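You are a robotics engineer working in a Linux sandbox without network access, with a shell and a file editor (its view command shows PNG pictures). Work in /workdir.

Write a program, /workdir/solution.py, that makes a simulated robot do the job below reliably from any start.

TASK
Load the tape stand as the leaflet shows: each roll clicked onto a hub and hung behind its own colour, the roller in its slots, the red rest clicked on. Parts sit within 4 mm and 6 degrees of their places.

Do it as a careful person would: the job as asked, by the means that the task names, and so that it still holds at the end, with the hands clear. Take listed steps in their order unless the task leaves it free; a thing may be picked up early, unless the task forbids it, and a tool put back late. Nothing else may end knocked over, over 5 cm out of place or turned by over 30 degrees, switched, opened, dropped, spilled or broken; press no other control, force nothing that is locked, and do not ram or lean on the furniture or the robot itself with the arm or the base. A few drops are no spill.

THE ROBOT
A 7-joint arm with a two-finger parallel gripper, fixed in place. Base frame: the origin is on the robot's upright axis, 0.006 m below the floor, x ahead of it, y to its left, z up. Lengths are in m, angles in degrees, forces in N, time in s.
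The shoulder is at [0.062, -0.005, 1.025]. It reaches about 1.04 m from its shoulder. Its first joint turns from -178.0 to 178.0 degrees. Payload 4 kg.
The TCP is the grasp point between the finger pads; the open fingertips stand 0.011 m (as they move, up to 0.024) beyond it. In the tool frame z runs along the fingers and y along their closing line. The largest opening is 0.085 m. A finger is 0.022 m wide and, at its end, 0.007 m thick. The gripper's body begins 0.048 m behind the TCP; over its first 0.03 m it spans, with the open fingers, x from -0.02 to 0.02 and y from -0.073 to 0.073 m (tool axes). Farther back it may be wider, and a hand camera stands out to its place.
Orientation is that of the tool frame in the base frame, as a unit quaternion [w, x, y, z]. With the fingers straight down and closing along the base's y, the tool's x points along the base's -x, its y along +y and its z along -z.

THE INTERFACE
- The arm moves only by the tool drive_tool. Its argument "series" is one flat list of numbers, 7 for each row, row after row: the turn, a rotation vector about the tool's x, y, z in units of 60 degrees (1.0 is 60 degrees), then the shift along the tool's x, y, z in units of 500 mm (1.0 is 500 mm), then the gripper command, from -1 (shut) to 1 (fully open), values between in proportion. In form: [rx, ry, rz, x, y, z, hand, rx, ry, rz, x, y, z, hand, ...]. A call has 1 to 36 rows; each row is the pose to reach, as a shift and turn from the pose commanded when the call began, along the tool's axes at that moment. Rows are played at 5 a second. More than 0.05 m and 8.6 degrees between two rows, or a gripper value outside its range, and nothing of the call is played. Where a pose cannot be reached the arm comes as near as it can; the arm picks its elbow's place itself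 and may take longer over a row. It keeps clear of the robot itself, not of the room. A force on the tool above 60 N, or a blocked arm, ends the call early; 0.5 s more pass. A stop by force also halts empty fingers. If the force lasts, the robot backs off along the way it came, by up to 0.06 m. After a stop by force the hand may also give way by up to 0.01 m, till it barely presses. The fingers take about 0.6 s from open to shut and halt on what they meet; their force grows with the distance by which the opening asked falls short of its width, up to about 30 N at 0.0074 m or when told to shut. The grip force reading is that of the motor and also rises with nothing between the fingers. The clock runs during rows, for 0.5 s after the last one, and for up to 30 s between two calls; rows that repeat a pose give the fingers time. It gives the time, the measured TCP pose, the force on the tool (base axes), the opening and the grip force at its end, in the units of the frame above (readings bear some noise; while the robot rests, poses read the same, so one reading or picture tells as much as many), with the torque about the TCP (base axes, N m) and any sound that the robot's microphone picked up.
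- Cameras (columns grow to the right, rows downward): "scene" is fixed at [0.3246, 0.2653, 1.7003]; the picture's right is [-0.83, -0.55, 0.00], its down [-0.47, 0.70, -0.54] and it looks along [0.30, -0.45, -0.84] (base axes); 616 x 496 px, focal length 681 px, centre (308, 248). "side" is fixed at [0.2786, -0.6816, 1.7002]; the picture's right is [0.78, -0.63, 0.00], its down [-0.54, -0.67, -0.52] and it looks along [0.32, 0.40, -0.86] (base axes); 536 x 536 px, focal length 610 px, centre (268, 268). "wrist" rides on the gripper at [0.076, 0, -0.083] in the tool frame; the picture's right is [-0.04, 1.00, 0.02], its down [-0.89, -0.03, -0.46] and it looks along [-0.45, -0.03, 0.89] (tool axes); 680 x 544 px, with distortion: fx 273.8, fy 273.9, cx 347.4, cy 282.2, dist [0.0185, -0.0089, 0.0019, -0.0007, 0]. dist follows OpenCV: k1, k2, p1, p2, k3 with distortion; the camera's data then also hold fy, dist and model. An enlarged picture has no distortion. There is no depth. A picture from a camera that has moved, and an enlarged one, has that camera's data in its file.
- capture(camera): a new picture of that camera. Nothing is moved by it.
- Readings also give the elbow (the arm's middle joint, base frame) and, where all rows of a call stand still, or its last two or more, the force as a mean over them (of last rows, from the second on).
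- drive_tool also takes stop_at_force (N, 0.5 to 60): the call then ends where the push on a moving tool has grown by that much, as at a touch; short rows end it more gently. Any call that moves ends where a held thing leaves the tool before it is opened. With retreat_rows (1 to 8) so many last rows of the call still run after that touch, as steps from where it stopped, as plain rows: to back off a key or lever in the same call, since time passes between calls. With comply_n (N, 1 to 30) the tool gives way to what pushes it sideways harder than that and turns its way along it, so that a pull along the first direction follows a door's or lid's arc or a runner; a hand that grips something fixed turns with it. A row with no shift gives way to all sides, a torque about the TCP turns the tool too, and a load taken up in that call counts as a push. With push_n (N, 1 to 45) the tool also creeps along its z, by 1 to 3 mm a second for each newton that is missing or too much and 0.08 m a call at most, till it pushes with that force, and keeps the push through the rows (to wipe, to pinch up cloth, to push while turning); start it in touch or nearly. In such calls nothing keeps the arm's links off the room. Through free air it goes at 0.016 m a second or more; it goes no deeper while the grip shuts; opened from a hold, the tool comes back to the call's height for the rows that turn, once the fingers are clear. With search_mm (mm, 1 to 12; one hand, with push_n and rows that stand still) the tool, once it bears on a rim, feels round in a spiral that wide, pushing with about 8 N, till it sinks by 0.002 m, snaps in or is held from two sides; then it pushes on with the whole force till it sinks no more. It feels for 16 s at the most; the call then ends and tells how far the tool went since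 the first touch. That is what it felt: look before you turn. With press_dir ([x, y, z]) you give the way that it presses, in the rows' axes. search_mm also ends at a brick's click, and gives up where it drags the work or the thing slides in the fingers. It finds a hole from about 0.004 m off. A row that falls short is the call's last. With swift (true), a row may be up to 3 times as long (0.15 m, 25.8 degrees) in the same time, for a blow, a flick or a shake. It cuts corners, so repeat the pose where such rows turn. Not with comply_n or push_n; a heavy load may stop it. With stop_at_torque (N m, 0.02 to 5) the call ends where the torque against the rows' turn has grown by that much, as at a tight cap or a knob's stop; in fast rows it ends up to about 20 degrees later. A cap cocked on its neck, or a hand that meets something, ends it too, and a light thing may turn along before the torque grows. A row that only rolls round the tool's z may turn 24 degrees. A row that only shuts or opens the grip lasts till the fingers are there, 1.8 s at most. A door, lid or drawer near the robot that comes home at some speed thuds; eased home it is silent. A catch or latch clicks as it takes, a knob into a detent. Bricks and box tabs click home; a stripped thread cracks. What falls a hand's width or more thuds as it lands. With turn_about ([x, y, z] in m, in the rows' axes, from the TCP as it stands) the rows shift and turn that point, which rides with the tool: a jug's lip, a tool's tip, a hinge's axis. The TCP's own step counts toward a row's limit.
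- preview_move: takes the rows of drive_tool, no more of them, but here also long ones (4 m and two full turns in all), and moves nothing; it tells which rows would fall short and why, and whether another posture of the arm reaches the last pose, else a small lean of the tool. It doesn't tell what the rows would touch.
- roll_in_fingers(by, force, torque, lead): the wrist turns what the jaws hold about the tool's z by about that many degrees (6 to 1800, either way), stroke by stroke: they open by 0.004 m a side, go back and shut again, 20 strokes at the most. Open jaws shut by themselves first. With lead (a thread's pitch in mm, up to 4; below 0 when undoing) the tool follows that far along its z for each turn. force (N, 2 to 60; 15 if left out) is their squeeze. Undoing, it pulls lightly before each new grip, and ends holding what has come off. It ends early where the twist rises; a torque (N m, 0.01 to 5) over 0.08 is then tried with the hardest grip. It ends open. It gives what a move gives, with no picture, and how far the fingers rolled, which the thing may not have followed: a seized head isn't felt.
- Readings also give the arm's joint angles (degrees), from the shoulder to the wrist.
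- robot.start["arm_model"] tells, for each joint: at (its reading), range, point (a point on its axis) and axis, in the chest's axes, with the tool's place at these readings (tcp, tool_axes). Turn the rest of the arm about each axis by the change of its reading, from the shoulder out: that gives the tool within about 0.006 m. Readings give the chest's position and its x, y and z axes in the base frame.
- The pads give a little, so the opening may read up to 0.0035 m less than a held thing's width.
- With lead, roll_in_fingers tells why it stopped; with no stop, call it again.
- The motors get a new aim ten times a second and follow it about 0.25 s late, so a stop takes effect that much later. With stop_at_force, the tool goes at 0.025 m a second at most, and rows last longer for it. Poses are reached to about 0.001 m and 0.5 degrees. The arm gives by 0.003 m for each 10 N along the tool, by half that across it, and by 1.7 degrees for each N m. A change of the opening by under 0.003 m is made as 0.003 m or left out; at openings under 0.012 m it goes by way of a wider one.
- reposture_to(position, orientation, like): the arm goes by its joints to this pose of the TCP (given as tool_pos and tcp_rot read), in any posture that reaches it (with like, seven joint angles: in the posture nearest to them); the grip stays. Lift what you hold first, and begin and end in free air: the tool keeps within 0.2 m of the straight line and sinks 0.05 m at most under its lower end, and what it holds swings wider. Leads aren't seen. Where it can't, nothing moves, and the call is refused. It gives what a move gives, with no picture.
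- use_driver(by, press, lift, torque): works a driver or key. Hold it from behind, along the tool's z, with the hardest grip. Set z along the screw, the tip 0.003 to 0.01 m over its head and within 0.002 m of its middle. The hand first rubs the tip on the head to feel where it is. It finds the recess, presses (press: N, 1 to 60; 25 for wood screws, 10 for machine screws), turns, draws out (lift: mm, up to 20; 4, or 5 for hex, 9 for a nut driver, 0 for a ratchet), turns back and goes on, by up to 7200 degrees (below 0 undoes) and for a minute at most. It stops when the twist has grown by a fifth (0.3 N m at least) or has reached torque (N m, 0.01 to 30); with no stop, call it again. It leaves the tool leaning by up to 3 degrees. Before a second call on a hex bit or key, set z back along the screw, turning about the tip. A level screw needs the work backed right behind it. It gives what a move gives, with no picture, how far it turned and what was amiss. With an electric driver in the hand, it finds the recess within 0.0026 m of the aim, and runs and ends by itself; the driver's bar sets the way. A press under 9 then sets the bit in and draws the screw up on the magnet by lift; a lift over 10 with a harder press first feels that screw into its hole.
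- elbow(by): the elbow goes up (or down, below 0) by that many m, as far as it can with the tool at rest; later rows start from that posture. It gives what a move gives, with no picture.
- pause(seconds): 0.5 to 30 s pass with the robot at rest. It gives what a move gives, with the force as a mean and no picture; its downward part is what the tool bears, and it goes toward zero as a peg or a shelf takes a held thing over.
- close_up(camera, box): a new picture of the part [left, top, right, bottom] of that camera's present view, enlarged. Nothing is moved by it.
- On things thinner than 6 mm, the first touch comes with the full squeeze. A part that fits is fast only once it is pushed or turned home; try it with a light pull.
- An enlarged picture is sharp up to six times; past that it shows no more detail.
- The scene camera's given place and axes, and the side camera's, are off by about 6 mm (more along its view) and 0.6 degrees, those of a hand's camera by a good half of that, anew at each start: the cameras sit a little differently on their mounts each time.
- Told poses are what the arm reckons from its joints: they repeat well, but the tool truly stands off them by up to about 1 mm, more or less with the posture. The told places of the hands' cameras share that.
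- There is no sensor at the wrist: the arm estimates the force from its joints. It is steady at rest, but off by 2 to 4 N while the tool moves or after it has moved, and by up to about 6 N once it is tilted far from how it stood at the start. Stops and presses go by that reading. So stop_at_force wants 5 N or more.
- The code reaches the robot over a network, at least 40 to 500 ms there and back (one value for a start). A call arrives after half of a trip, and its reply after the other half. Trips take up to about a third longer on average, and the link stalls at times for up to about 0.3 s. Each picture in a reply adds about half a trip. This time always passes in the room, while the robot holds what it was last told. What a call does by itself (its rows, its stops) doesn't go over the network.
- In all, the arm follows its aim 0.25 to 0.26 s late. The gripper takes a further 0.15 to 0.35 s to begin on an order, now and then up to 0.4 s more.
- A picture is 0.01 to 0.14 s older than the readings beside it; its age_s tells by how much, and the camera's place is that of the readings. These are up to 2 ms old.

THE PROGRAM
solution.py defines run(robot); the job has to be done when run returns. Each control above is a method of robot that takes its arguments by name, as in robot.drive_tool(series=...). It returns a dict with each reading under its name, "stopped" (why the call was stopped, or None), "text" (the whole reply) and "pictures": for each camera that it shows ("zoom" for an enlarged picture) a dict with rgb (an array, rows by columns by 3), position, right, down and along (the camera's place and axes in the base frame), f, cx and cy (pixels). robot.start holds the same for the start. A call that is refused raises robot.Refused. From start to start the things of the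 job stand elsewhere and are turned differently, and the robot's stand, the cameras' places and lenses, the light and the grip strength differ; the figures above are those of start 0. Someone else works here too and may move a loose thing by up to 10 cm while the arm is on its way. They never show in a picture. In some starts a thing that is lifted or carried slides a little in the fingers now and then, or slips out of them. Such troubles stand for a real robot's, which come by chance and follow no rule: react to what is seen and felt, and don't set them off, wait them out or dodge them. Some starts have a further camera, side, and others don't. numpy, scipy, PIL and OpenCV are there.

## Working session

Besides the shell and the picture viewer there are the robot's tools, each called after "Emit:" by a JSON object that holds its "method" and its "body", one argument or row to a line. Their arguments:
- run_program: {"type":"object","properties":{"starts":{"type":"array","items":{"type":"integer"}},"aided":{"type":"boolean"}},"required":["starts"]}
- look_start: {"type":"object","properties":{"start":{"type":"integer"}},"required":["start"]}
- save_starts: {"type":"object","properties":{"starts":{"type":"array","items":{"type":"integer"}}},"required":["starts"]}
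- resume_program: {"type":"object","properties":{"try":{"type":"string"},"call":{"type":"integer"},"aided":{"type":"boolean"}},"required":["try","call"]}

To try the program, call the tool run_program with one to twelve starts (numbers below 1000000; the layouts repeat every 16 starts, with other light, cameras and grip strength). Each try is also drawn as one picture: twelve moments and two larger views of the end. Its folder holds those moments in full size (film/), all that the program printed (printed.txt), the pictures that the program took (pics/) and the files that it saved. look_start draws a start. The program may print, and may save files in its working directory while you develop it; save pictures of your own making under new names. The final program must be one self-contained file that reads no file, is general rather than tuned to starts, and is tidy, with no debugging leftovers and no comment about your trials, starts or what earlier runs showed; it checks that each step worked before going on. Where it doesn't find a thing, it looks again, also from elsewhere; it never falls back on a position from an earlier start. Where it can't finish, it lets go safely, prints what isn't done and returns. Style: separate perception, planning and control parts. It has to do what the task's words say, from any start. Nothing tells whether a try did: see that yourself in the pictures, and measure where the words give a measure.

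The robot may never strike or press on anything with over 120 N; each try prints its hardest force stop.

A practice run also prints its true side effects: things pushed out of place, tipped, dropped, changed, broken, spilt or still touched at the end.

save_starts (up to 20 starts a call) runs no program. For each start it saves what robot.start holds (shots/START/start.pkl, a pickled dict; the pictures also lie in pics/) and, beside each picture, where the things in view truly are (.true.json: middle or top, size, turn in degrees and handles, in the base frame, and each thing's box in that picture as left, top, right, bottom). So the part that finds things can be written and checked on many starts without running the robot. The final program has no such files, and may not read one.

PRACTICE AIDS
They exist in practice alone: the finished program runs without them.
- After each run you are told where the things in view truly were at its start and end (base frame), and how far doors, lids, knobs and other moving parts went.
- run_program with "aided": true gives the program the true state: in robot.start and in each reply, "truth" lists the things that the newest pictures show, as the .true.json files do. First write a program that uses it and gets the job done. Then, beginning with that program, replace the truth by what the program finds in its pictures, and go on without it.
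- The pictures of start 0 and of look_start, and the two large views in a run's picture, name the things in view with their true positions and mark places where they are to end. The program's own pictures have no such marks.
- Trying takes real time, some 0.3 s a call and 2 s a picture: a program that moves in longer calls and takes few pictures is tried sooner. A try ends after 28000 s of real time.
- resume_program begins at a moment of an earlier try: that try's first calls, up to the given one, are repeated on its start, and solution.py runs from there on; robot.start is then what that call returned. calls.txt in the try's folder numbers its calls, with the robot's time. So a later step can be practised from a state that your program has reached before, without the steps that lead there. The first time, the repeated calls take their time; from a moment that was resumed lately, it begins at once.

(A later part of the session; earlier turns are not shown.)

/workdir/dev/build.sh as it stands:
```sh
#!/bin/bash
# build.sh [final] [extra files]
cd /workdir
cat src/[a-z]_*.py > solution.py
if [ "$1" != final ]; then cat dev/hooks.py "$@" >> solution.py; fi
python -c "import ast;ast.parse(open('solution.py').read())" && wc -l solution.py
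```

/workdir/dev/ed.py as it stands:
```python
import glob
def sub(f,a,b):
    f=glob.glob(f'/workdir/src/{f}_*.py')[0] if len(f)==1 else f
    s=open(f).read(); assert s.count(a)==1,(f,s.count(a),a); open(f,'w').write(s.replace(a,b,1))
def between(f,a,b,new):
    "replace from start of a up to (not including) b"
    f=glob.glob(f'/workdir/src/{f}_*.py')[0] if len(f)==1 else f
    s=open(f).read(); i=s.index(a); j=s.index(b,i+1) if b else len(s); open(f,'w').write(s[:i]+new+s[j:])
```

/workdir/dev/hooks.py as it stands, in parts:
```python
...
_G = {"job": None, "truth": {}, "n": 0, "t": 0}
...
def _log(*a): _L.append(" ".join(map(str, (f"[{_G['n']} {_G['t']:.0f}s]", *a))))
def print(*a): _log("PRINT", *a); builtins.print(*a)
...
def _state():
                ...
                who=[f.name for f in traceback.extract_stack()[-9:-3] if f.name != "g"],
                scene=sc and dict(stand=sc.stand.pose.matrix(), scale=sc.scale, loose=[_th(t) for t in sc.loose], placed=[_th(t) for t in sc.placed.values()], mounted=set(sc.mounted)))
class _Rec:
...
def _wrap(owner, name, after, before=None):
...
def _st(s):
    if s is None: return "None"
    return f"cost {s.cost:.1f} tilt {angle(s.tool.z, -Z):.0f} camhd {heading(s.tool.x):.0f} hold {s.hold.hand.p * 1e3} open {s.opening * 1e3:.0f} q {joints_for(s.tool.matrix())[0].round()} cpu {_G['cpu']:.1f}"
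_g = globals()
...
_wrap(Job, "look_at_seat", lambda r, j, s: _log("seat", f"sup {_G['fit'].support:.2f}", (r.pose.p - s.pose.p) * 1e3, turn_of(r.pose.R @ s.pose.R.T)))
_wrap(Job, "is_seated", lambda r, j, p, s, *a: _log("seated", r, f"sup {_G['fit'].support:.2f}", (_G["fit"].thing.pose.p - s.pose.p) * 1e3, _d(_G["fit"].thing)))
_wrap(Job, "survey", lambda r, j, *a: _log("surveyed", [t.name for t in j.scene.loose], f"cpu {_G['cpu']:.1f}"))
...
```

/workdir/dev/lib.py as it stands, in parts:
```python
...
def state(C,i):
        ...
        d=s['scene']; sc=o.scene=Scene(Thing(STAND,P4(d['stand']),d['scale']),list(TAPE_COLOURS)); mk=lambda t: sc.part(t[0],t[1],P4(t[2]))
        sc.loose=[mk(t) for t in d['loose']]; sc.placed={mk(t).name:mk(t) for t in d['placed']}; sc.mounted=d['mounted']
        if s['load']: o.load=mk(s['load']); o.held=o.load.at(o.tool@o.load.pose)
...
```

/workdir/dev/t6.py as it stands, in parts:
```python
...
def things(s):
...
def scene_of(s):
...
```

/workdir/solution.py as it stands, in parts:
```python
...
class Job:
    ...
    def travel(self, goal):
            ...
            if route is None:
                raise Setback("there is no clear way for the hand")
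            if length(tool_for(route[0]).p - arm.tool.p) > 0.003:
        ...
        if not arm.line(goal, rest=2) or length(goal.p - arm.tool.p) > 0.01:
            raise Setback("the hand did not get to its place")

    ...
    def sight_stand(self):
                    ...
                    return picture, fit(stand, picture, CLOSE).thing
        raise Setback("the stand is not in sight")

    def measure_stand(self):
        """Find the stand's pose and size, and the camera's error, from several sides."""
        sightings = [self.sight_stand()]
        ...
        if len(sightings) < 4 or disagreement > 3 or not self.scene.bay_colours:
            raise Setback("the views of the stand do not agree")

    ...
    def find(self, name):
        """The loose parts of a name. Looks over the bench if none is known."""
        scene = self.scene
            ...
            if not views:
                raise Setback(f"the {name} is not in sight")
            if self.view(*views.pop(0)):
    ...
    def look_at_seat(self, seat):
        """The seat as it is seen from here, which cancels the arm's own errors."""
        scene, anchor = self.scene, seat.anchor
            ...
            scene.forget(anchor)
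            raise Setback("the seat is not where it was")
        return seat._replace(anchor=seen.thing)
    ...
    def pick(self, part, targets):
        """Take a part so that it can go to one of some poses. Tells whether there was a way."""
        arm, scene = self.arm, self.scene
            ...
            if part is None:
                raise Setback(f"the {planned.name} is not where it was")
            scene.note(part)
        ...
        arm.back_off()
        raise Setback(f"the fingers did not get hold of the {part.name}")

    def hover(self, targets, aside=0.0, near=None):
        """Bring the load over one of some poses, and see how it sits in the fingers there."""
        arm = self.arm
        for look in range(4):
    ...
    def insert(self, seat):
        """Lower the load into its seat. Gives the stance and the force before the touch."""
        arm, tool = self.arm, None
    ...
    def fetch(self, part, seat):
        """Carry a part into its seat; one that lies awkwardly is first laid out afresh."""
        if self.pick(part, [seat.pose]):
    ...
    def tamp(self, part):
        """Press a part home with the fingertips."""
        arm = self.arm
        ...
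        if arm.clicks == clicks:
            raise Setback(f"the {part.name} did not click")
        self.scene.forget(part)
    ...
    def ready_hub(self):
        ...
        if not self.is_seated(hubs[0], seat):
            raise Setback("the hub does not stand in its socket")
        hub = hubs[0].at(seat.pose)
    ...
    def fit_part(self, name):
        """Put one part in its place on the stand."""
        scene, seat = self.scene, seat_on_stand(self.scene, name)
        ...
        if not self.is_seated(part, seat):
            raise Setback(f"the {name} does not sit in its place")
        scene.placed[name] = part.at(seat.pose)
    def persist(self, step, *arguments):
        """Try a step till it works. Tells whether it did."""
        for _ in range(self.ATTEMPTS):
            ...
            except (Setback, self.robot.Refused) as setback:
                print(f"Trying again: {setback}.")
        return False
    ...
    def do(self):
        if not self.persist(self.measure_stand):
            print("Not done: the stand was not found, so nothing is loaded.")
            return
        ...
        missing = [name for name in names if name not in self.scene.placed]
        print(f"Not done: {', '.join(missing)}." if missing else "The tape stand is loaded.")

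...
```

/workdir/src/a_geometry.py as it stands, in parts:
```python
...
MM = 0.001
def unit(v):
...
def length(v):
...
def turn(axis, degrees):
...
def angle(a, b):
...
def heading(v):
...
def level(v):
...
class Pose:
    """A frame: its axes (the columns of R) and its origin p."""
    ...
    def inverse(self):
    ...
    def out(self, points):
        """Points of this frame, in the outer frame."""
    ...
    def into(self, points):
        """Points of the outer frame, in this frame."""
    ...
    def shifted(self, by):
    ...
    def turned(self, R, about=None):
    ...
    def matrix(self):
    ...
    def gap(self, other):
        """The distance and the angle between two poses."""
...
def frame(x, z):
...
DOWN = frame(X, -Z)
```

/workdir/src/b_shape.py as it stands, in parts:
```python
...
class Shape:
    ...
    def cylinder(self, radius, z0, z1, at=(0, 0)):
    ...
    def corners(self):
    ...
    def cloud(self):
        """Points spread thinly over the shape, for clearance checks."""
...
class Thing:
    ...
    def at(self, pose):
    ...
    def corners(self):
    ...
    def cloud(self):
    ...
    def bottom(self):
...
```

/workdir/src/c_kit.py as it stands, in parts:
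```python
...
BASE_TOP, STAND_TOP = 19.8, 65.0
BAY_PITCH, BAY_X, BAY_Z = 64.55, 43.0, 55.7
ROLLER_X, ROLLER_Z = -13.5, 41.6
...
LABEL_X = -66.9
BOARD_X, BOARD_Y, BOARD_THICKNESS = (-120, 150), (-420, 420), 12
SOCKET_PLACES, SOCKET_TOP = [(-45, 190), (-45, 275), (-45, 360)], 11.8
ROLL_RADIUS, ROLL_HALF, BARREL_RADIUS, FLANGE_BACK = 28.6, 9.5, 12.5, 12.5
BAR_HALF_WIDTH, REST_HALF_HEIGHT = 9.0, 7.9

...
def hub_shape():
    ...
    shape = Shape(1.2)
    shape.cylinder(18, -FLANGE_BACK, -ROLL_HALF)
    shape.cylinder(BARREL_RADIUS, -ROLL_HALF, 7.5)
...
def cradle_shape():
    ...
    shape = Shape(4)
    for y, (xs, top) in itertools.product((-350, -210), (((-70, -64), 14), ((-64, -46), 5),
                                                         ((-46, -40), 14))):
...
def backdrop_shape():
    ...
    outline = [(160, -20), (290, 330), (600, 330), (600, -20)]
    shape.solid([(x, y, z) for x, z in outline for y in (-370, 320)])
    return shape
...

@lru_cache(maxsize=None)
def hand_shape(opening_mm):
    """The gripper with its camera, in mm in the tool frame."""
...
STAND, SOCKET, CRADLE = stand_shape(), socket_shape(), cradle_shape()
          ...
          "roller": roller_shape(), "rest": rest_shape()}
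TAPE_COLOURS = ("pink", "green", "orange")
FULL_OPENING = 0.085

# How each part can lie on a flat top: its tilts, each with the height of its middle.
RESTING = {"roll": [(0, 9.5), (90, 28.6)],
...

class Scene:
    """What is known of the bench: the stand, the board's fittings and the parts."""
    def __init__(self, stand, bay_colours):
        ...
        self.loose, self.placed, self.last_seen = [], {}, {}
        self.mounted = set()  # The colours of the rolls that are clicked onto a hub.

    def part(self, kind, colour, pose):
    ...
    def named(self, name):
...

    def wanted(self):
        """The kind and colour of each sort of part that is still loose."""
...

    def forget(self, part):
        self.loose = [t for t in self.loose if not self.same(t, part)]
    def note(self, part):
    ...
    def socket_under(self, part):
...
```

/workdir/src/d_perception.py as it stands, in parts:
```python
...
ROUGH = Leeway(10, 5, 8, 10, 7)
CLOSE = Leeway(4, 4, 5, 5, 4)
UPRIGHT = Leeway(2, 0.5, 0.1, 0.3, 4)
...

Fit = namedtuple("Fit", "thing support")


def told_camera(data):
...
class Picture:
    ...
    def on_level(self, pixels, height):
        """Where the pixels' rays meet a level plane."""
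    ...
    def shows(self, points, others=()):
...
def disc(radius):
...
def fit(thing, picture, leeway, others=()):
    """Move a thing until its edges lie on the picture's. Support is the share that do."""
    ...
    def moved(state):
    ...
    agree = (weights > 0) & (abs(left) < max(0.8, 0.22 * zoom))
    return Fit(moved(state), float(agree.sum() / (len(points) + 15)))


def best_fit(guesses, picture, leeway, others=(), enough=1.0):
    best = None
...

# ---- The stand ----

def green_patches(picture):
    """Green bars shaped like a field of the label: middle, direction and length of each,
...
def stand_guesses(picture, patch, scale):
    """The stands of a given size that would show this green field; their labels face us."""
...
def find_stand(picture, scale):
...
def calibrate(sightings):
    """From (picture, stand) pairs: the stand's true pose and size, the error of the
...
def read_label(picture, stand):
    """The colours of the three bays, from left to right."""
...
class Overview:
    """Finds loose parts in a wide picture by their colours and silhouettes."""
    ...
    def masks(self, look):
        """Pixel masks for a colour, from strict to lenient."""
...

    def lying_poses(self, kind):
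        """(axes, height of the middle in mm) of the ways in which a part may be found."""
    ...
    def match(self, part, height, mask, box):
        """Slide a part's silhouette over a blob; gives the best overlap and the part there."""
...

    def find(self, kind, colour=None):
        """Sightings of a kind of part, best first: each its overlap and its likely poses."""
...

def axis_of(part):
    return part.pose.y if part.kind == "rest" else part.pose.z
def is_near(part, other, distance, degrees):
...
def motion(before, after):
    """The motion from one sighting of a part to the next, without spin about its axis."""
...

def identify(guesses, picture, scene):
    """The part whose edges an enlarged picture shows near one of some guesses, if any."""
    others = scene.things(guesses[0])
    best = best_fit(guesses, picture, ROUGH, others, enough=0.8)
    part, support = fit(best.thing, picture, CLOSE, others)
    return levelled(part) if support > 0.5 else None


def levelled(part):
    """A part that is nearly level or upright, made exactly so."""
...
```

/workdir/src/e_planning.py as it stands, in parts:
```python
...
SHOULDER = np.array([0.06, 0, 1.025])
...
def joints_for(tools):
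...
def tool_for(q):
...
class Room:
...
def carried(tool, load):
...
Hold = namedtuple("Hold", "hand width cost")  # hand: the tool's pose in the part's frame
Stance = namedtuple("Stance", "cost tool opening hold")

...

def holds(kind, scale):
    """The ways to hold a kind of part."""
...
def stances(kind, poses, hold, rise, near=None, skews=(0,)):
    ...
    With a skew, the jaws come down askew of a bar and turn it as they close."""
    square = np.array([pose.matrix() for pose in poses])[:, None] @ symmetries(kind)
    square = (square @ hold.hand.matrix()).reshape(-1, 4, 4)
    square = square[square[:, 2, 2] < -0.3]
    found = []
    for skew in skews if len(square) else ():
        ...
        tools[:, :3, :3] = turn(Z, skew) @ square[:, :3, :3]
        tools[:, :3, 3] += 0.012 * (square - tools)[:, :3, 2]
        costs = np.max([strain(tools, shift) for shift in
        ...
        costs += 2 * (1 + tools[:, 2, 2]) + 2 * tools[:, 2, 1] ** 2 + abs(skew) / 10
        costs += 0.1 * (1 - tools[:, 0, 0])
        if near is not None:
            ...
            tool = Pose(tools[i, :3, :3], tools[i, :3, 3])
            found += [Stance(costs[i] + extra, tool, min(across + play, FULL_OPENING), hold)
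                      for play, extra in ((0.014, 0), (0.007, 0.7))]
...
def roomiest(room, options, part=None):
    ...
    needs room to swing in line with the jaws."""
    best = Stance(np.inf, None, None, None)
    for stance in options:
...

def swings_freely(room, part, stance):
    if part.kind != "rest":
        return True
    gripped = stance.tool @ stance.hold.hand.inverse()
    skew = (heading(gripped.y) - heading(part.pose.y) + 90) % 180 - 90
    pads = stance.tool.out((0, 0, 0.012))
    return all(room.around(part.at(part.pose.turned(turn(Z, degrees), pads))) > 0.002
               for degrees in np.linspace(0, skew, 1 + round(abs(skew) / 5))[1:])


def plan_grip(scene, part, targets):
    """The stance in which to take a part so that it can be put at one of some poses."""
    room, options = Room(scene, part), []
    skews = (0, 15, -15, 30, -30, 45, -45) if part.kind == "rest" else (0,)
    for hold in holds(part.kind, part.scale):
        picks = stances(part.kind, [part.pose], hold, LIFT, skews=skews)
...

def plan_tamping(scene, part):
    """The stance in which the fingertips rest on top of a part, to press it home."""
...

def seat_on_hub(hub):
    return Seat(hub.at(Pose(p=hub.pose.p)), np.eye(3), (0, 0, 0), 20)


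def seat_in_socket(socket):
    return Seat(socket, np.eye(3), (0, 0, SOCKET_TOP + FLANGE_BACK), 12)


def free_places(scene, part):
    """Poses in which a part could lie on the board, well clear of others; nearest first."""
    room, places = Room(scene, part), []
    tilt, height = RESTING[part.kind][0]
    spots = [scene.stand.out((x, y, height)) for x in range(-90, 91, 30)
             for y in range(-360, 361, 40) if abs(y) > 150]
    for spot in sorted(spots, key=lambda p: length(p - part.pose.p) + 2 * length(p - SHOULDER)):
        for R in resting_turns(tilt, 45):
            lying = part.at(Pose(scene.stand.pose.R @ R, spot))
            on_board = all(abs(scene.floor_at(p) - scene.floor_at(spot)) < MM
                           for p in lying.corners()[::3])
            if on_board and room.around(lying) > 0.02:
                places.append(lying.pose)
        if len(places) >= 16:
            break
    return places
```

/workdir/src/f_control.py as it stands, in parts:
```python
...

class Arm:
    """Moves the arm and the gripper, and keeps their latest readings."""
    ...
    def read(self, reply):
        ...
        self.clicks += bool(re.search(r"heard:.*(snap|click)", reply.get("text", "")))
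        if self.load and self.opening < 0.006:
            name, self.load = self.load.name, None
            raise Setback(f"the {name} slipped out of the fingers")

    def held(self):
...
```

```bash
cd /workdir/dev && python - <<'E'
from ed import *
# ---------------- kit
sub('c','BOARD_X, BOARD_Y, BOARD_THICKNESS = (-120, 150), (-420, 420), 12','BOARD_X, BOARD_Y, BOARD_THICKNESS = (-121, 151), (-424, 424), 12')
sub('c','[(-45, 190), (-45, 275), (-45, 360)], 11.8','[(-45.4, 191.8), (-45.4, 277.6), (-45.4, 363.4)], 11.8')
sub('c','(-350, -210)','(-353, -212)')
sub('c','for y in (-370, 320)','for y in (-370, 370)')
sub('c','BAY_PITCH, BAY_X, BAY_Z = 64.55, 43.0, 55.7','BAY_PITCH, BAY_X, BAY_Z = 64.55, 42.7, 55.7')
between('c','TAPE_COLOURS = ','class Scene','''TAPE_COLOURS, BARS = ("pink", "green", "orange"), ("roller", "rest")
FULL_OPENING = 0.085


def attitudes(*rows):
    """From rows of tilt about y, tilt about x and the middle's height: (axes, height)."""
    return [(turn(X, pitch) @ turn(Y, tilt), height) for tilt, pitch, height in rows]


# How each part lies on a flat top, how it may lie on other things, and how it can be let
# go on a flat top so that it ends up handy.
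LYING = {"roll": attitudes((0, 0, 9.5), (90, 0, 28.6)),
         "hub": attitudes((0, 0, 24.5), (36, 0, 21.2), (108, 0, 13.6)),
         "spool": attitudes((0, 0, 24.5), (30, 0, 22.3), (90, 0, 28.6)),
         "roller": attitudes((0, 90, 12)),
         "rest": attitudes((0, 0, 7.9))}
PROPPED = {kind: attitudes(*[(tilt, 0, height) for tilt in (0, 22, 45, 65, 88)
                             for height in (25, 50)]) for kind in ("roll", "spool")}
PROPPED["hub"] = attitudes(*[(tilt, 0, 28) for tilt in (20, 60, 85, 130, 170)])
PROPPED.update({kind: attitudes(*[(0, flat + pitch, height) for pitch, height in (
    (6, 20), (14, 32), (22, 45), (0, 32), (8, 48), (0, 60), (14, 65))])
    for kind, flat in (("roller", 90), ("rest", 0))})
LAID_OUT = {"roll": attitudes((0, 0, 9.5), (25, 0, 20.7), (50, 0, 28)),
            "hub": attitudes((36, 0, 21.2), (48, 0, 21.8)),
            "spool": attitudes((30, 0, 22.5), (150, 0, 22.5), (55, 0, 29), (125, 0, 29)),
            "roller": attitudes((0, 90, 9), (0, 100, 26)),
            "rest": attitudes((0, 0, 7.9), (39, 0, 11.8), (0, 10, 26.5))}


''')
sub('c','''        self.mounted = set()  # The colours of the rolls that are clicked onto a hub.
''','''        self.clicked = set()  # The names of the parts that have been heard to click.
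        self.hints = {}  # For each name, where that part lay last and where it was going.
''')
between('c','    def wanted','    def forget','''    def sort_of(self, name):
        """The kind and the colour of the part of a name."""
        if name in TAPE_COLOURS:
            return "spool" if name in self.clicked else "roll", name
        return name, None

    def missing(self, name):
        """How many parts of a name are neither in their places nor known to lie somewhere."""
        count = len(set(TAPE_COLOURS) - self.clicked) if name == "hub" else name not in self.placed
        return count - len(self.named(name))

''')
sub('hooks.py','mounted=set(sc.mounted)','mounted=set(sc.clicked)')
sub('lib.py',"sc.mounted=d['mounted']","sc.clicked=d['mounted']")
# ---------------- perception
sub('d','''    return Fit(moved(state), float(agree.sum() / (len(points) + 15)))
''','''    support = agree.sum() / (len(points) + 15)
    if thing.kind in BARS:
        ends = np.linalg.norm(points, axis=1) > 88
        support = min(support, 1.6 * agree[ends].sum() / (ends.sum() + 15))
    return Fit(moved(state), float(support))
''')
between('d','def best_fit','# ---- The stand','''def best_fit(guesses, picture, leeway, others=(), enough=0.8):
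    """The best fit from some guesses; promising fits are repeated while they improve."""
    best = Fit(None, -1.0)
    for guess in guesses:
        result, before = fit(guess, picture, leeway, others), 0.22
        while result.support > before + 0.03:
            again, before = fit(result.thing, picture, leeway, others), result.support
            result = again if again.support > before - 0.03 else result
        best = max(best, result, key=lambda result: result.support)
        if best.support > enough:
            break
    return best


''')
between('d','    def lying_poses','    def lay','')
between('d','    def find(self, kind','def axis_of','''    def explain(self, part, contour, ways):
        """For a blob and some attitudes: the overlaps and poses of the best matches."""
        picture, box = self.picture, cv2.boundingRect(contour)
        blob = cv2.drawContours(np.zeros(self.usable.shape, np.uint8), [contour], 0, 1, -1) > 0
        yaws = np.arange(0, 180, 20)
        if part.kind in BARS:
            flat = picture.on_level(contour[:, 0], self.scene.stand.pose.p[2])
            lengthwise = np.linalg.svd(flat - flat.mean(0), full_matrices=False)[2][0]
            yaws = heading(lengthwise) - 90 + np.array([0, 2, -2, 5, -5, 9, -9])
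        matches = []
        for R, height in ways:
            upright = part.kind not in BARS and R[2, 2] > 0.999
            for half in [(0,)] if upright else [yaws, yaws + 180]:
                matches.append(max((self.match(part.at(Pose(turn(Z, yaw) @ R)), height,
                                               blob & self.usable, box) for yaw in half),
                                   key=lambda match: match[0]))
        return matches

    def find(self, kind, colour, propped):
        """Sightings of a sort of part, best first; each is a list of its likely poses."""
        part = self.scene.part(kind, colour, Pose())
        look = colour or {"hub": "white", "roller": "dark", "rest": "red"}[kind]
        area = {"hub": 1100, "roller": 3300, "rest": 3900}.get(kind, 2600) * self.zoom ** 2
        sightings = []
        for mask in self.masks(look):
            mask = cv2.morphologyEx((mask & self.usable).astype(np.uint8), cv2.MORPH_OPEN, disc(1))
            joined = cv2.morphologyEx(mask, cv2.MORPH_CLOSE, disc(2))
            for contour in cv2.findContours(joined, cv2.RETR_EXTERNAL, cv2.CHAIN_APPROX_NONE)[0]:
                if 0.2 * area < cv2.contourArea(contour) < 4 * area:
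                    matches = [(overlap + 0.05, match) for overlap, match
                               in self.explain(part, contour, LYING[kind])]
                    matches += self.explain(part, contour, PROPPED[kind] if propped else [])
                    sightings.append(sorted(matches, key=lambda match: -match[0])[:12])
        kept = []
        for matches in sorted(sightings, key=lambda matches: -matches[0][0]):
            overlap, best = matches[0]
            if overlap > 0.62 and all(length(best.pose.p - k[0].pose.p) > 0.022 for k in kept):
                kept.append([twin for _, match in matches for twin in lookalikes(match)])
        return kept


def lookalikes(part):
    """A part's pose and the others of nearly the same silhouette."""
    twins = {"spool": [turn(X, 180)], "rest": [turn(Y, 90)]}.get(part.kind, [])
    return [part] + [part.at(part.pose @ Pose(R)) for R in twins]


def swivelled(part, pivot, angles=(0, 5, -5, 10, -10, 16, -16)):
    """A bar's pose, and those that it has if it is turned a little about the upright."""
    return [part.at(part.pose.turned(turn(Z, degrees), pivot))
            for degrees in angles[:None if part.kind in BARS else 1]]


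def slid_poses(part, tool):
    """A held part's pose as expected, then as it might be after sliding in the fingers."""
    pads = tool.out((0, 0, 0.012))
    yield from swivelled(part, pads, (0, 5, -5))
    slides = itertools.product((0, 7, 14, 21, -6), (0, 9, -9), (0, 6, -6, 14, -14, 25, -25, 40, -40))
    for down, aside, degrees in sorted(slides, key=lambda s: abs(s[0]) + 2 * abs(s[1]) + abs(s[2])):
        pose = part.pose.turned(turn(tool.y, degrees), pads)
        yield part.at(pose.shifted(MM * (aside * unit(np.cross(tool.y, Z)) - down * Z)))


''')
between('d','def identify','def levelled','''def identify(guesses, picture, scene):
    """The part whose edges an enlarged picture shows near one of some guesses, if any."""
    part, support = best_fit(guesses, picture, ROUGH, scene.things(guesses[0]))
    return levelled(part) if support > CONVINCING else None


''')
sub('d','''Fit = namedtuple("Fit", "thing support")
''','''Fit = namedtuple("Fit", "thing support")
CONVINCING = 0.55  # The support from which a fit counts as a sighting.
''')
# ---------------- planning
between('e','def holds(','@lru_cache(maxsize=None)\ndef symmetries','''def bar_holds(kind, scale):
    """A bar is held a little toward the camera, which then sees that end of it."""
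    width = 2 * BAR_HALF_WIDTH * scale
    axes, depth = {"roller": (Pose(turn(Y, 90)), BAR_HALF_WIDTH * scale),
                   "rest": (Pose(turn(Z, 90)), REST_HALF_HEIGHT * scale)}[kind]
    for lean, along in itertools.product(range(-10, 61, 10), (-80, -60, -40, -20, 0, 20, 40, 65)):
        cost = ((along - 20) / 35) ** 2 + ((lean - 10) / 60) ** 2
        for over, extra in ((0.0022, 0), (0.005, 0.4)) if along + 2 * lean >= 20 else ():
            yield Hold(axes @ hand_across(width, lean, over - depth, along * scale), width,
                       cost + extra)
    if kind == "rest":  # By its upper edge when it lies on its side, to tip it over.
        for lean, along in itertools.product((0, 15, 30), (20, -20)):
            hand = hand_across(2 * depth, lean, width / 2 - 0.006 - lean * 1e-4, along * scale)
            yield Hold(Pose(turn(Y, 90)) @ axes @ hand, 2 * depth, 2 + lean / 15)


def round_holds(kind, scale):
    """Holds across a diameter; for awkward poses, also by a hub's flange or a roll's faces."""
    width = 2 * scale * (BARREL_RADIUS if kind == "hub" else ROLL_RADIUS)
    if kind == "spool":
        for lean, side, short in itertools.product((*range(50, 70, 5), *range(70, 131, 10), 20, 160),
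                                                   (1, -1), (0, 0.004)):
            yield Hold(hand_across(width, side * lean, short=short), width,
                       200 * short + 0.4 * (side < 0))
    else:
        for lean in (-45, -30, -20, -10, 0, 10, 20, 30, 45, 60):
            yield Hold(hand_across(width, lean, 0.0025 - ROLL_HALF * scale), width,
                       (lean / 40) ** 2)
    if kind == "hub":
        width, flange = 2 * FLANGE_RADIUS * scale, Pose(p=(0, 0, -11 * scale))
        for lean in (75, 90, 105, 130):
            yield Hold(flange @ hand_across(width, lean, short=0.004), width, 2)
    else:
        width = 2 * ROLL_HALF * scale
        for side in (90, -90):
            hand = hand_across(width, 0, FLANGE_RADIUS * scale + 0.0015)
            yield Hold(Pose(turn(X, side)) @ hand, width, 6)


''')
sub('e','for hold in holds(part.kind, part.scale):','for hold in (bar_holds if part.kind in BARS else round_holds)(part.kind, part.scale):')
sub('c','''ROLL_RADIUS, ROLL_HALF, BARREL_RADIUS, FLANGE_BACK = 28.6, 9.5, 12.5, 12.5
''','''ROLL_RADIUS, ROLL_HALF = 28.6, 9.5
BARREL_RADIUS, FLANGE_RADIUS, FLANGE_BACK = 12.5, 18, 12.5
''')
sub('c','shape.cylinder(18, -FLANGE_BACK','shape.cylinder(FLANGE_RADIUS, -FLANGE_BACK')
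sub('e','Stance = namedtuple("Stance", "cost tool opening hold")','Stance = namedtuple("Stance", "cost tool opening hold skew")')
sub('e','Stance(np.inf, None, None, None)','Stance(np.inf, None, None, None, 0)')
sub('e','min(across + play, FULL_OPENING), hold)','min(across + play, FULL_OPENING), hold, skew)')
between('e','    square = np.array([pose','    found = []','''    ways = (np.array([pose.matrix() for pose in poses])[:, None] @ symmetries(kind)).reshape(-1, 4, 4)
    square, heights = ways @ hold.hand.matrix(), ways[:, 2, 3] - ways[:, 2, 3].min()
    square, heights = (a[square[:, 2, 2] < -0.3] for a in (square, heights))
''')
sub('e','costs += 0.1 * (1 - tools[:, 0, 0])','costs += 0.1 * (1 - tools[:, 0, 0]) + heights / 0.004')
between('e','def swings_freely','def plan_grip','''def swings_freely(room, part, stance):
    needed = min(0.002, room.around(part) - 0.001) if stance.skew else 0
    angles = np.linspace(0, stance.skew, 1 + abs(stance.skew) // 5)[1:]
    return all(room.around(swung) > needed
               for swung in swivelled(part, stance.tool.out(PADS), angles))


''')
sub('d','''    pads = tool.out((0, 0, 0.012))
''','''    pads = tool.out(PADS)
''')
sub('e','tools[:, :3, 3] += 0.012 * (square - tools)[:, :3, 2]','tools[:, :3, 3] += (square - tools)[:, :3, :3] @ PADS')
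sub('c','FULL_OPENING = 0.085\n','FULL_OPENING = 0.085\nPADS = np.array([0, 0, 0.012])  # About where the pads meet a part, in the tool frame.\n')
between('e','def free_places',None,'''def free_places(scene, part):
    """Poses in which to let a part go on the board, nearby and well clear of other things."""
    room, places = Room(scene, part), []
    spots = [scene.stand.out((x, y, 0)) for x in range(-90, 91, 30)
             for y in range(-360, 361, 40) if abs(y) > 150]
    spots.sort(key=lambda spot: length(spot - part.pose.p) + 2 * length(spot - SHOULDER))
    for spot in spots:
        for (R, height), yaw in itertools.product(LAID_OUT[part.kind], range(0, 360, 45)):
            lying = part.at(Pose(scene.stand.pose.R @ turn(Z, yaw) @ R,
                                 spot + height * part.scale * Z))
            x, y, _ = scene.stand.into(lying.corners()).T
            on_board = BOARD_X[0] + 20 < x.min() and abs(y).max() < BOARD_Y[1] - 10
            if on_board and room.around(lying) > 0.022:
                places += [lying.pose.shifted(drop * Z) for drop in (0, 0.003, 0.007)]
        if len(places) >= 100 * len(LAID_OUT[part.kind]):
            break
    return places
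''')
sub('e','''def seat_on_hub(hub):
    return Seat(hub.at(Pose(p=hub.pose.p)), np.eye(3), (0, 0, 0), 20)
''','''def seat_on_hub(hub):
    return Seat(hub, np.eye(3), (0, 0, 0), 20)
''')
sub('e','(0, 0, SOCKET_TOP + FLANGE_BACK), 12)','(0, 0, SOCKET_TOP + FLANGE_BACK + 0.3), 12)')
# ---------------- control
sub('f','''class Arm:''','''class Dropped(Setback):
    def __init__(self, part):
        super().__init__(f"the {part.name} slipped out of the fingers")
        self.part = part


class Arm:''')
sub('f','''        if self.load and self.opening < 0.006:
            name, self.load = self.load.name, None
            raise Setback(f"the {name} slipped out of the fingers")
''','''        if self.load and (self.opening < 0.004 or "left the tool" in (self.stopped or "")):
            part, self.load = self.held(), None
            raise Dropped(part)
''')
E
cat > ../src/g_job.py <<'E'


# ======================================================================================
# The job
# ======================================================================================

class Job:
    ATTEMPTS = 12
    SMALLEST_SCALE = 0.85 * MM

    # The distance, twist and slant of the views in which the stand is measured.
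    STAND_VIEWS = [(0.25, 0, 15), (0.22, 75, 30), (0.18, 0, 0), (0.22, -75, 30)]

    # Spots over which to look for parts, in the stand's frame.
    SPOTS = [(10, 270), (0, -310), (0, 0), (-220, 230), (-220, -230), (0, 480), (0, -480)]

    def __init__(self, robot):
        self.robot = robot
        self.arm = Arm(robot)
        self.camera = Camera(robot, self.arm)
        self.scene = None

    # ---- Getting about ----

    def travel(self, goal):
        arm = self.arm
        distance, degrees = arm.tool.gap(goal)
        if distance > 0.012 or degrees > 6:
            route = plan_route(self.scene, arm.tool, goal, arm.load)
            if route is None:
                raise Setback("there is no clear way for the hand")
            if length(tool_for(route[0]).p - arm.tool.p) > 0.003:
                arm.line(tool_for(route[0]))
            for joints in route[1:]:
                arm.swing_to(joints)
        if not arm.line(goal, rest=2) or length(goal.p - arm.tool.p) > 0.01:
            raise Setback("the hand did not get to its place")

    def view(self, point, distance, twist=0, slant=0):
        tool = plan_view(self.scene, self.camera.bracket, point, distance, twist, slant)
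        if tool:
            self.travel(tool)
            self.arm.open_to(FULL_OPENING)
        return tool is not None

    # ---- Looking ----

    def sight_stand(self):
        for yaw, tilt in itertools.product((0, -30, 30), (30, 45, 12)):
            lookout = Pose(turn(Y, -tilt) @ DOWN, (0.42, 0, 1.14)).turned(turn(Z, yaw), SHOULDER)
            self.arm.swing_to(joints_for(lookout.matrix())[0])
            self.arm.line(lookout, rest=2)
            wide = self.camera.take()
            for patch in green_patches(wide)[:4]:
                guess = stand_guesses(wide, patch, self.SMALLEST_SCALE)[0]
                picture = self.camera.take(guess.corners(), 0.04)
                stand = find_stand(picture, self.SMALLEST_SCALE)
                if stand:
                    return picture, fit(stand, picture, CLOSE).thing
        raise Setback("the stand is not in sight")

    def measure_stand(self):
        """Find the stand's pose and size, and the camera's error, from several sides."""
        sightings = [self.sight_stand()]
        self.scene = Scene(sightings[0][1], read_label(*sightings[0]))
        for distance, twist, slant in self.STAND_VIEWS:
            stand = self.scene.stand
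            if not self.view(stand.out((0, 0, 30)), distance, twist, slant):
                continue
            picture = self.camera.take(stand.corners(), 0.06 if len(sightings) == 1 else 0.01)
            seen = find_stand(picture, stand.scale) or stand
            seen, support = fit(seen, picture, CLOSE)
            if support > CONVINCING:
                sightings.append((picture, seen))
                stand, self.camera.correction, disagreement = calibrate(sightings)
                self.scene = Scene(stand, read_label(picture, seen) or self.scene.bay_colours)
        if len(sightings) < 4 or disagreement > 3 or not self.scene.bay_colours:
            raise Setback("the views of the stand do not agree")

    def survey(self, sought):
        """Note the parts in view whose places are not known, and forget those that have
        gone. A sought part that has been handled before may lie on top of other things."""
        scene, wide = self.scene, self.camera.take()
        overview = Overview(wide, scene)

        def in_view(part):
            return wide.shows(part.cloud(), scene.things(part)).mean() > 0.5

        for part in scene.loose:
            if in_view(part) and fit(part, wide, UPRIGHT, scene.things(part)).support < 0.4:
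                scene.forget(part)
        for name in (*TAPE_COLOURS, "hub", *BARS):
            if scene.missing(name) <= 0:
                continue
            hints = scene.hints.get(name, []) if name == sought else []
            sightings = overview.find(*scene.sort_of(name), bool(hints))
            tries = scene.missing(name) + (3 if name == sought else 0)
            for guesses in sightings[:tries] + [[hint] for hint in hints if in_view(hint)]:
                if scene.missing(name) > 0:
                    part = identify(guesses, self.camera.take(guesses[0].corners(), 0.02), scene)
                    if part:
                        scene.note(part)

    def find(self, name):
        """The loose parts of a name. Looks over the bench if none is known."""
        scene = self.scene
        spots = [scene.stand.out((x, y, 0)) for x, y in self.SPOTS]
        last = np.r_[scene.last_seen.get(name, spots[name in BARS])[:2], spots[0][2]]
        spots = [last] + sorted((spot for spot in spots if length(spot - last) > 0.05),
                                key=lambda spot: length(spot - last))
        angles = ((0, 0), (70, 25), (-70, 25))
        views = [(last, 0.28, *how) for how in angles]
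        views += [(spot, 0.3, *how) for how in angles for spot in spots[1:]]
        while not scene.named(name):
            if not views:
                raise Setback(f"the {name} is not in sight")
            if self.view(*views.pop(0)):
                self.survey(name)
        return scene.named(name)

    def look_at_load(self):
        """Measure how the load sits in the fingers. Tells whether it was seen."""
        arm, expected = self.arm, self.arm.held()
        picture = self.camera.take(expected.corners(), 0.02)
        seen = best_fit(slid_poses(expected, arm.tool), picture, CLOSE, self.scene.things(), 0.7)
        if seen.support > CONVINCING:
            arm.load = expected.at(arm.tool.inverse() @ seen.thing.pose)
        return seen.support > CONVINCING

    def look_at_seat(self, seat):
        """The seat as it is seen from here, which cancels the arm's own errors."""
        scene, anchor = self.scene, seat.anchor
        others = [thing for thing in scene.things(anchor) if thing is not anchor]
        seen = best_fit([anchor], self.camera.take(anchor.corners()), UPRIGHT,
                        others + [self.arm.held()])
        if seen.support < 0.45:
            scene.forget(anchor)
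            raise Setback("the seat is not where it was")
        return seat._replace(anchor=seen.thing)

    def is_in_place(self, part):
        """Whether a picture shows a part at its pose."""
        others = [thing for thing in self.scene.things(part) if thing.name != part.name]
        seen = best_fit([part], self.camera.take(part.corners()), CLOSE, others)
        return seen.support > 0.45 and is_near(seen.thing, part, 0.0038, 5)

    # ---- Handling ----

    def pick(self, part, targets):
        """Take a part so that it can go to one of some poses. Tells whether there was a way."""
        arm, scene, pivot = self.arm, self.scene, part.pose.p
        for _ in range(6):
            grip = plan_grip(scene, part, targets)
            if grip is None:
                return False
            self.travel(grip.tool.shifted(-APPROACH * grip.tool.z))
            arm.open_to(max(grip.opening, 0.05))
            scene.forget(part)
            planned = part
            part = identify(swivelled(part, pivot), self.camera.take(part.corners(), 0.02), scene)
            if part is None:
                raise Setback(f"the {planned.name} is not where it was")
            if not is_near(part, planned, 0.005, 4):
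                continue
            tool = motion(planned, part) @ grip.tool
            scene.hints[part.name] = [part, part.at(targets[0])]
            arm.open_to(grip.opening)
            arm.align(tool.shifted(-0.035 * tool.z))
            if arm.feel(tool, 0.005) < 0.003:
                arm.open_to(0)
            if not grip.skew and -0.0045 < arm.opening - grip.hold.width < 0.003:
                arm.load = part.at(grip.hold.hand.inverse())
                arm.line(tool.shifted(LIFT * Z), 0.005)
                return True
            self.release(grip)
            if not grip.skew:
                break
            part, pivot = part.at(tool @ grip.hold.hand.inverse()), tool.out(PADS)
        raise Setback(f"the fingers did not get hold of the {part.name}")

    def hover(self, targets, aside=0.0, near=None):
        """Bring the load over one of some poses, and see how it sits in the fingers there.
        Gives the stance that would put it there, and whether the load was seen."""
        arm, seen = self.arm, False
        for look in range(4):
            stance = plan_placing(self.scene, arm.load, arm.opening, targets, near)
            if stance is None or look and near.gap(stance.tool)[1] < 5:
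                break
            near = stance.tool
            self.travel(near.shifted(HOVER * Z - aside * unit(level(near.x))))
            seen = self.look_at_load()
        return stance, seen

    def insert(self, seat):
        """Lower the load into its seat. Gives the stance and the force before the touch."""
        arm, tool, clicks = self.arm, None, self.arm.clicks
        for _ in range(5):
            if not all(self.hover([seat.pose], 0 if seat.anchor.shape is STAND else 0.03, tool)):
                break
            goal = self.look_at_seat(seat).pose
            stance = plan_placing(self.scene, arm.load, arm.opening, [goal], arm.tool)
            if stance is None:
                break
            tool = stance.tool
            arm.line(tool.shifted(HOVER * Z))
            entry = tool.shifted((seat.entry * seat.anchor.scale + 0.004) * Z)
            if arm.feel(entry, 0.005) < 0.003:
                arm.align(entry)
                unloaded = arm.force
                arm.feel(tool, 0.002)
                if arm.clicks > clicks or (self.look_at_load()
                                           and is_near(arm.held(), arm.load.at(goal), 0.0035, 4)):
                    return stance, unloaded
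            arm.line(tool.shifted(HOVER * Z), 0.008)
        raise Setback(f"the {arm.load.name} does not go into its seat as it is held")

    def release(self, stance):
        self.arm.open_to(stance.opening)
        self.arm.back_off()

    def set_down(self):
        """Lay the load on a free part of the board, by touch."""
        arm, scene = self.arm, self.scene
        places = free_places(scene, arm.held())
        stance, seen = self.hover(places)
        if stance is None:
            stance, seen = plan_letting_go(arm.load, arm.opening, places[0].p), False
        self.travel(stance.tool.shifted(HOVER * Z))
        arm.feel(stance.tool.shifted(0 if seen else -0.01 * Z))
        scene.last_seen[arm.load.name] = arm.held().pose.p
        self.release(stance)

    def fetch(self, part, seat):
        """Carry a part into its seat; one that lies awkwardly is first laid out afresh."""
        if self.pick(part, [seat.pose]):
            return self.insert(seat)
        if self.pick(part, free_places(self.scene, part)):
            self.set_down()
        self.scene.forget(part)
        raise Setback(f"the {part.name} could not go to its seat as it lay")

    def click_on(self, part, seat):
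        """Put a part on its seat, unless it lies there, and press it till it clicks."""
        arm, clicks, seated = self.arm, self.arm.clicks, part.at(seat.pose)
        try:
            if not is_near(part, seated, 0.005, 6):
                stance, unloaded = self.fetch(part, seat)
                if arm.clicks == clicks and length(level(arm.tool.out(PADS) - seat.pose.p)) < 0.03:
                    arm.press(unloaded, 32, 0.005)
                self.release(stance)
            if arm.clicks == clicks:
                self.tamp(seated)
        finally:
            self.scene.forget(part)
            if arm.clicks > clicks:
                self.scene.clicked.add(part.name)
        if arm.clicks == clicks:
            raise Setback(f"the {part.name} did not click")

    def tamp(self, part):
        """Press a part home with the fingertips."""
        arm = self.arm
        self.scene.note(part)
        stance = plan_tamping(self.scene, part)
        if stance:
            self.travel(stance.tool.shifted(LIFT * Z))
            arm.open_to(stance.opening)
            unloaded, clicks = arm.force, arm.clicks
            arm.feel(stance.tool, 0.002)
            if arm.clicks == clicks:
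                arm.press(unloaded, 48, 0.009)
            arm.back_off()

    # ---- The steps ----

    def ready_hub(self, roll):
        """A bare hub that stands in a socket; stray hubs are put into sockets first."""
        scene = self.scene
        hubs = self.find("hub")
        seated = [hub for hub in hubs if scene.socket_under(hub) and angle(hub.pose.z, Z) < 8]
        for hub in (hub for hub in hubs if hub not in seated):
            room = Room(scene, hub)
            seat = max((seat_in_socket(socket) for socket in scene.sockets[::-1]),
                       key=lambda seat: room.around(hub.at(seat.pose.shifted(0.02 * Z))))
            self.release(self.fetch(hub, seat)[0])
            if not self.is_in_place(hub.at(seat.pose)):
                raise Setback("the hub does not stand in its socket")
            seated.append(hub.at(seat.pose))
            scene.note(seated[-1])
        hub = max(seated, key=lambda hub: (length(hub.pose.p - roll.pose.p) < 0.01, hub.pose.p[1]))
        return hub.at(seat_in_socket(scene.socket_under(hub)).pose)

    def mount_roll(self, colour):
        hub = self.ready_hub(self.find(colour)[0])
        self.click_on(self.find(colour)[0], seat_on_hub(hub))
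        self.scene.forget(hub)
        self.scene.note(self.scene.part("spool", colour, hub.pose))

    def fit_part(self, name):
        """Put one part in its place on the stand."""
        scene, seat = self.scene, seat_on_stand(self.scene, name)
        if name in TAPE_COLOURS and name not in scene.clicked:
            self.mount_roll(name)
        part = self.find(name)[0]
        seated = part.at(seat.pose)
        if name == "rest" and not (name in scene.clicked and is_near(part, seated, 0.004, 5)):
            self.click_on(part, seat)
        elif not is_near(part, seated, 0.004, 5):
            self.release(self.fetch(part, seat)[0])
        scene.forget(part)
        scene.last_seen[name] = seat.pose.p
        if not self.is_in_place(seated):
            raise Setback(f"the {name} does not sit in its place")
        scene.placed[name] = seated

    def inspect(self):
        """Look at the loaded stand from above, and strike off what is out of place."""
        scene = self.scene
        self.view(scene.stand.out((0, 0, 45)), 0.25, slant=10)
        for name, part in list(scene.placed.items()):
            if not self.is_in_place(part):
                del scene.placed[name]

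    def persist(self, step, *arguments):
        """Try a step till it works. Tells whether it did."""
        for _ in range(self.ATTEMPTS):
            try:
                if self.arm.load:
                    self.set_down()
                step(*arguments)
                return True
            except (Setback, self.robot.Refused) as setback:
                print(f"Trying again: {setback}.")
                if isinstance(setback, Dropped):
                    self.scene.last_seen[setback.part.name] = setback.part.pose.p
        return False

    def do(self):
        if not self.persist(self.measure_stand):
            print("Not done: the stand was not found, so nothing is loaded.")
            return
        names, placed = [*self.scene.bay_colours, *BARS], self.scene.placed
        for _ in range(3):
            finished = all(name in placed or self.persist(self.fit_part, name) for name in names)
            self.persist(self.inspect)
            if not finished or len(placed) == len(names):
                break
        missing = [name for name in names if name not in placed]
        print(f"Not done: {', '.join(missing)}." if missing else "The tape stand is loaded.")


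def run(robot):
    Job(robot).do()
E
python - <<'E'
from ed import *
sub('e','''def plan_tamping''','''def plan_letting_go(load, width, point):
    """An upright stance with the load's lowest point at a point, however it is held."""
    tool = Pose(turn(Z, heading(point)) @ DOWN, point)
    rise = point[2] - min(thing.bottom() for thing in carried(tool, load))
    return Stance(0, tool.shifted(rise * Z), min(width + 0.014, FULL_OPENING), None, 0)


def plan_tamping''')
sub('hooks.py','''_wrap(Job, "is_seated", lambda r, j, p, s, *a: _log("seated", r, f"sup {_G['fit'].support:.2f}", (_G["fit"].thing.pose.p - s.pose.p)''','''_wrap(Job, "is_in_place", lambda r, j, s, *a: _log("seated", r, f"sup {_G['fit'].support:.2f}", (_G["fit"].thing.pose.p - s.pose.p)''')
sub('hooks.py','''open {s.opening * 1e3:.0f} q''','''open {s.opening * 1e3:.0f} skew {s.skew} q''')
E
cat > t8.py <<'E'
from t6 import *
rng=np.random.default_rng(0)
for s in (0,3,4,5,8,13):
    sc=scene_of(s); sc.loose=[]; out=[]
    for kind,R,h,y in [('hub',turn(Y,108),13.6,1),('hub',turn(Y,36),21.2,1),('roll',turn(Y,90),28.6,1),('spool',turn(Y,30),22.3,1),('spool',turn(Y,150),22.3,1),('spool',turn(Y,90),28.6,1),('rest',turn(Y,90),9,-1),('roller',turn(X,90),9,-1)]:
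        res=''; t=time.time()
        for yaw in range(10,360,60):
            p=sc.part(kind,'green' if kind in('roll','spool') else None,Pose(turn(Z,yaw)@R,sc.stand.out((50,y*280,h))))
            so=seat_in_socket(sc.sockets[2]); seat={'hub':so,'roll':so}.get(kind) or seat_on_stand(sc,p.name)
            g=plan_grip(sc,p,[seat.pose])
            res+='D' if g else 's' if plan_grip(sc,p,free_places(sc,p)) else '-'
        out.append(f"{kind}{angle(R[:,2],Z):.0f} {res} {(time.time()-t)/6:.1f}")
    print(s,' | '.join(out))
E
time python t8.py
```

```text
Traceback (most recent call last):
  File "/workdir/dev/t8.py", line 4, in <module>
    sc=scene_of(s); sc.loose=[]; out=[]
  File "/workdir/dev/t6.py", line 20, in scene_of
    if t.kind in('roll','rest'): t.pose.p[2]=sc.stand.pose.p[2]+k*RESTING[t.kind][0][1]
                                                                  ^^^^^^^
NameError: name 'RESTING' is not defined

real	0m0.437s
user	0m0.563s
sys	0m0.040s
```

```bash
cd /workdir/dev && sed -i 's/RESTING/LYING/' t6.py && grep -n "RESTING\|resting_turns" ../src/*.py; time python t8.py
```

```text
0 hub108 ssssss 0.1 | hub36 DDDDDD 0.1 | roll90 DDDDDD 0.0 | spool30 DDDsDD 0.3 | spool150 sDDDDD 0.2 | spool90 DDDDDD 0.0 | rest90 ssssss 0.2 | roller90 DD-DD- 1.2
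3 hub108 ssssss 0.1 | hub36 DDDDDD 0.1 | roll90 DDDDDD 0.0 | spool30 DDDDDD 0.0 | spool150 DDDDDD 0.0 | spool90 DDDDDD 0.1 | rest90 ssssss 0.2 | roller90 DDDDDD 0.1
4 hub108 ssssss 0.1 | hub36 DDDDDD 0.1 | roll90 DDDDDD 0.0 | spool30 DDDsDD 0.4 | spool150 sDDDDD 0.3 | spool90 DDDDDD 0.0 | rest90 ss-ss- 0.1 | roller90 DD-DD- 1.0
5 hub108 ssssss 0.1 | hub36 DDDDDD 0.0 | roll90 DDDDDD 0.0 | spool30 DDDsDD 0.4 | spool150 sDDDDD 0.3 | spool90 DDDDDD 0.0 | rest90 ssssss 0.2 | roller90 DDDDDD 0.1
8 hub108 ssssss 0.1 | hub36 DDDDDD 0.1 | roll90 DDDDDD 0.0 | spool30 DDDsDD 0.4 | spool150 sDDDDD 0.3 | spool90 DDDDDD 0.0 | rest90 ss-ss- 0.1 | roller90 DD-DD- 1.3
13 hub108 ssssss 0.1 | hub36 DDDDDD 0.1 | roll90 DDDDDD 0.0 | spool30 DDDDDD 0.0 | spool150 DDDDDD 0.0 | spool90 DDDDDD 0.1 | rest90 ssssss 0.2 | roller90 DD-DD- 1.4
real	1m2.367s
user	1m2.249s
sys	0m0.264s
```

```bash
cd /workdir/dev && python - <<'E'
from ed import *
sub('e','''if part.kind == "rest" else (0,)''','''if part.kind in BARS else (0,)''')
sub('e','itertools.product((0, 15, 30), (20, -20))','itertools.product((0, 15, 30, 45), (20, -20, -60))')
sub('e','2 * depth, 2 + lean / 15)','2 * depth, 2 + (lean - along) / 20)')
E
./build.sh; cat > sum.sh <<'E'
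#!/bin/bash
# sum.sh RUNPREFIX : setbacks with the line before
for d in /workdir/runs/$1*; do echo "== $(basename $d) $(tail -1 $d/log.txt)"; grep -B${2:-1} -E "Trying|Traceback|Not done" $d/log.txt | grep -v '^--' | head -${3:-10} | cut -c1-170; done
E
chmod +x sum.sh
```

```text
1885 solution.py
```

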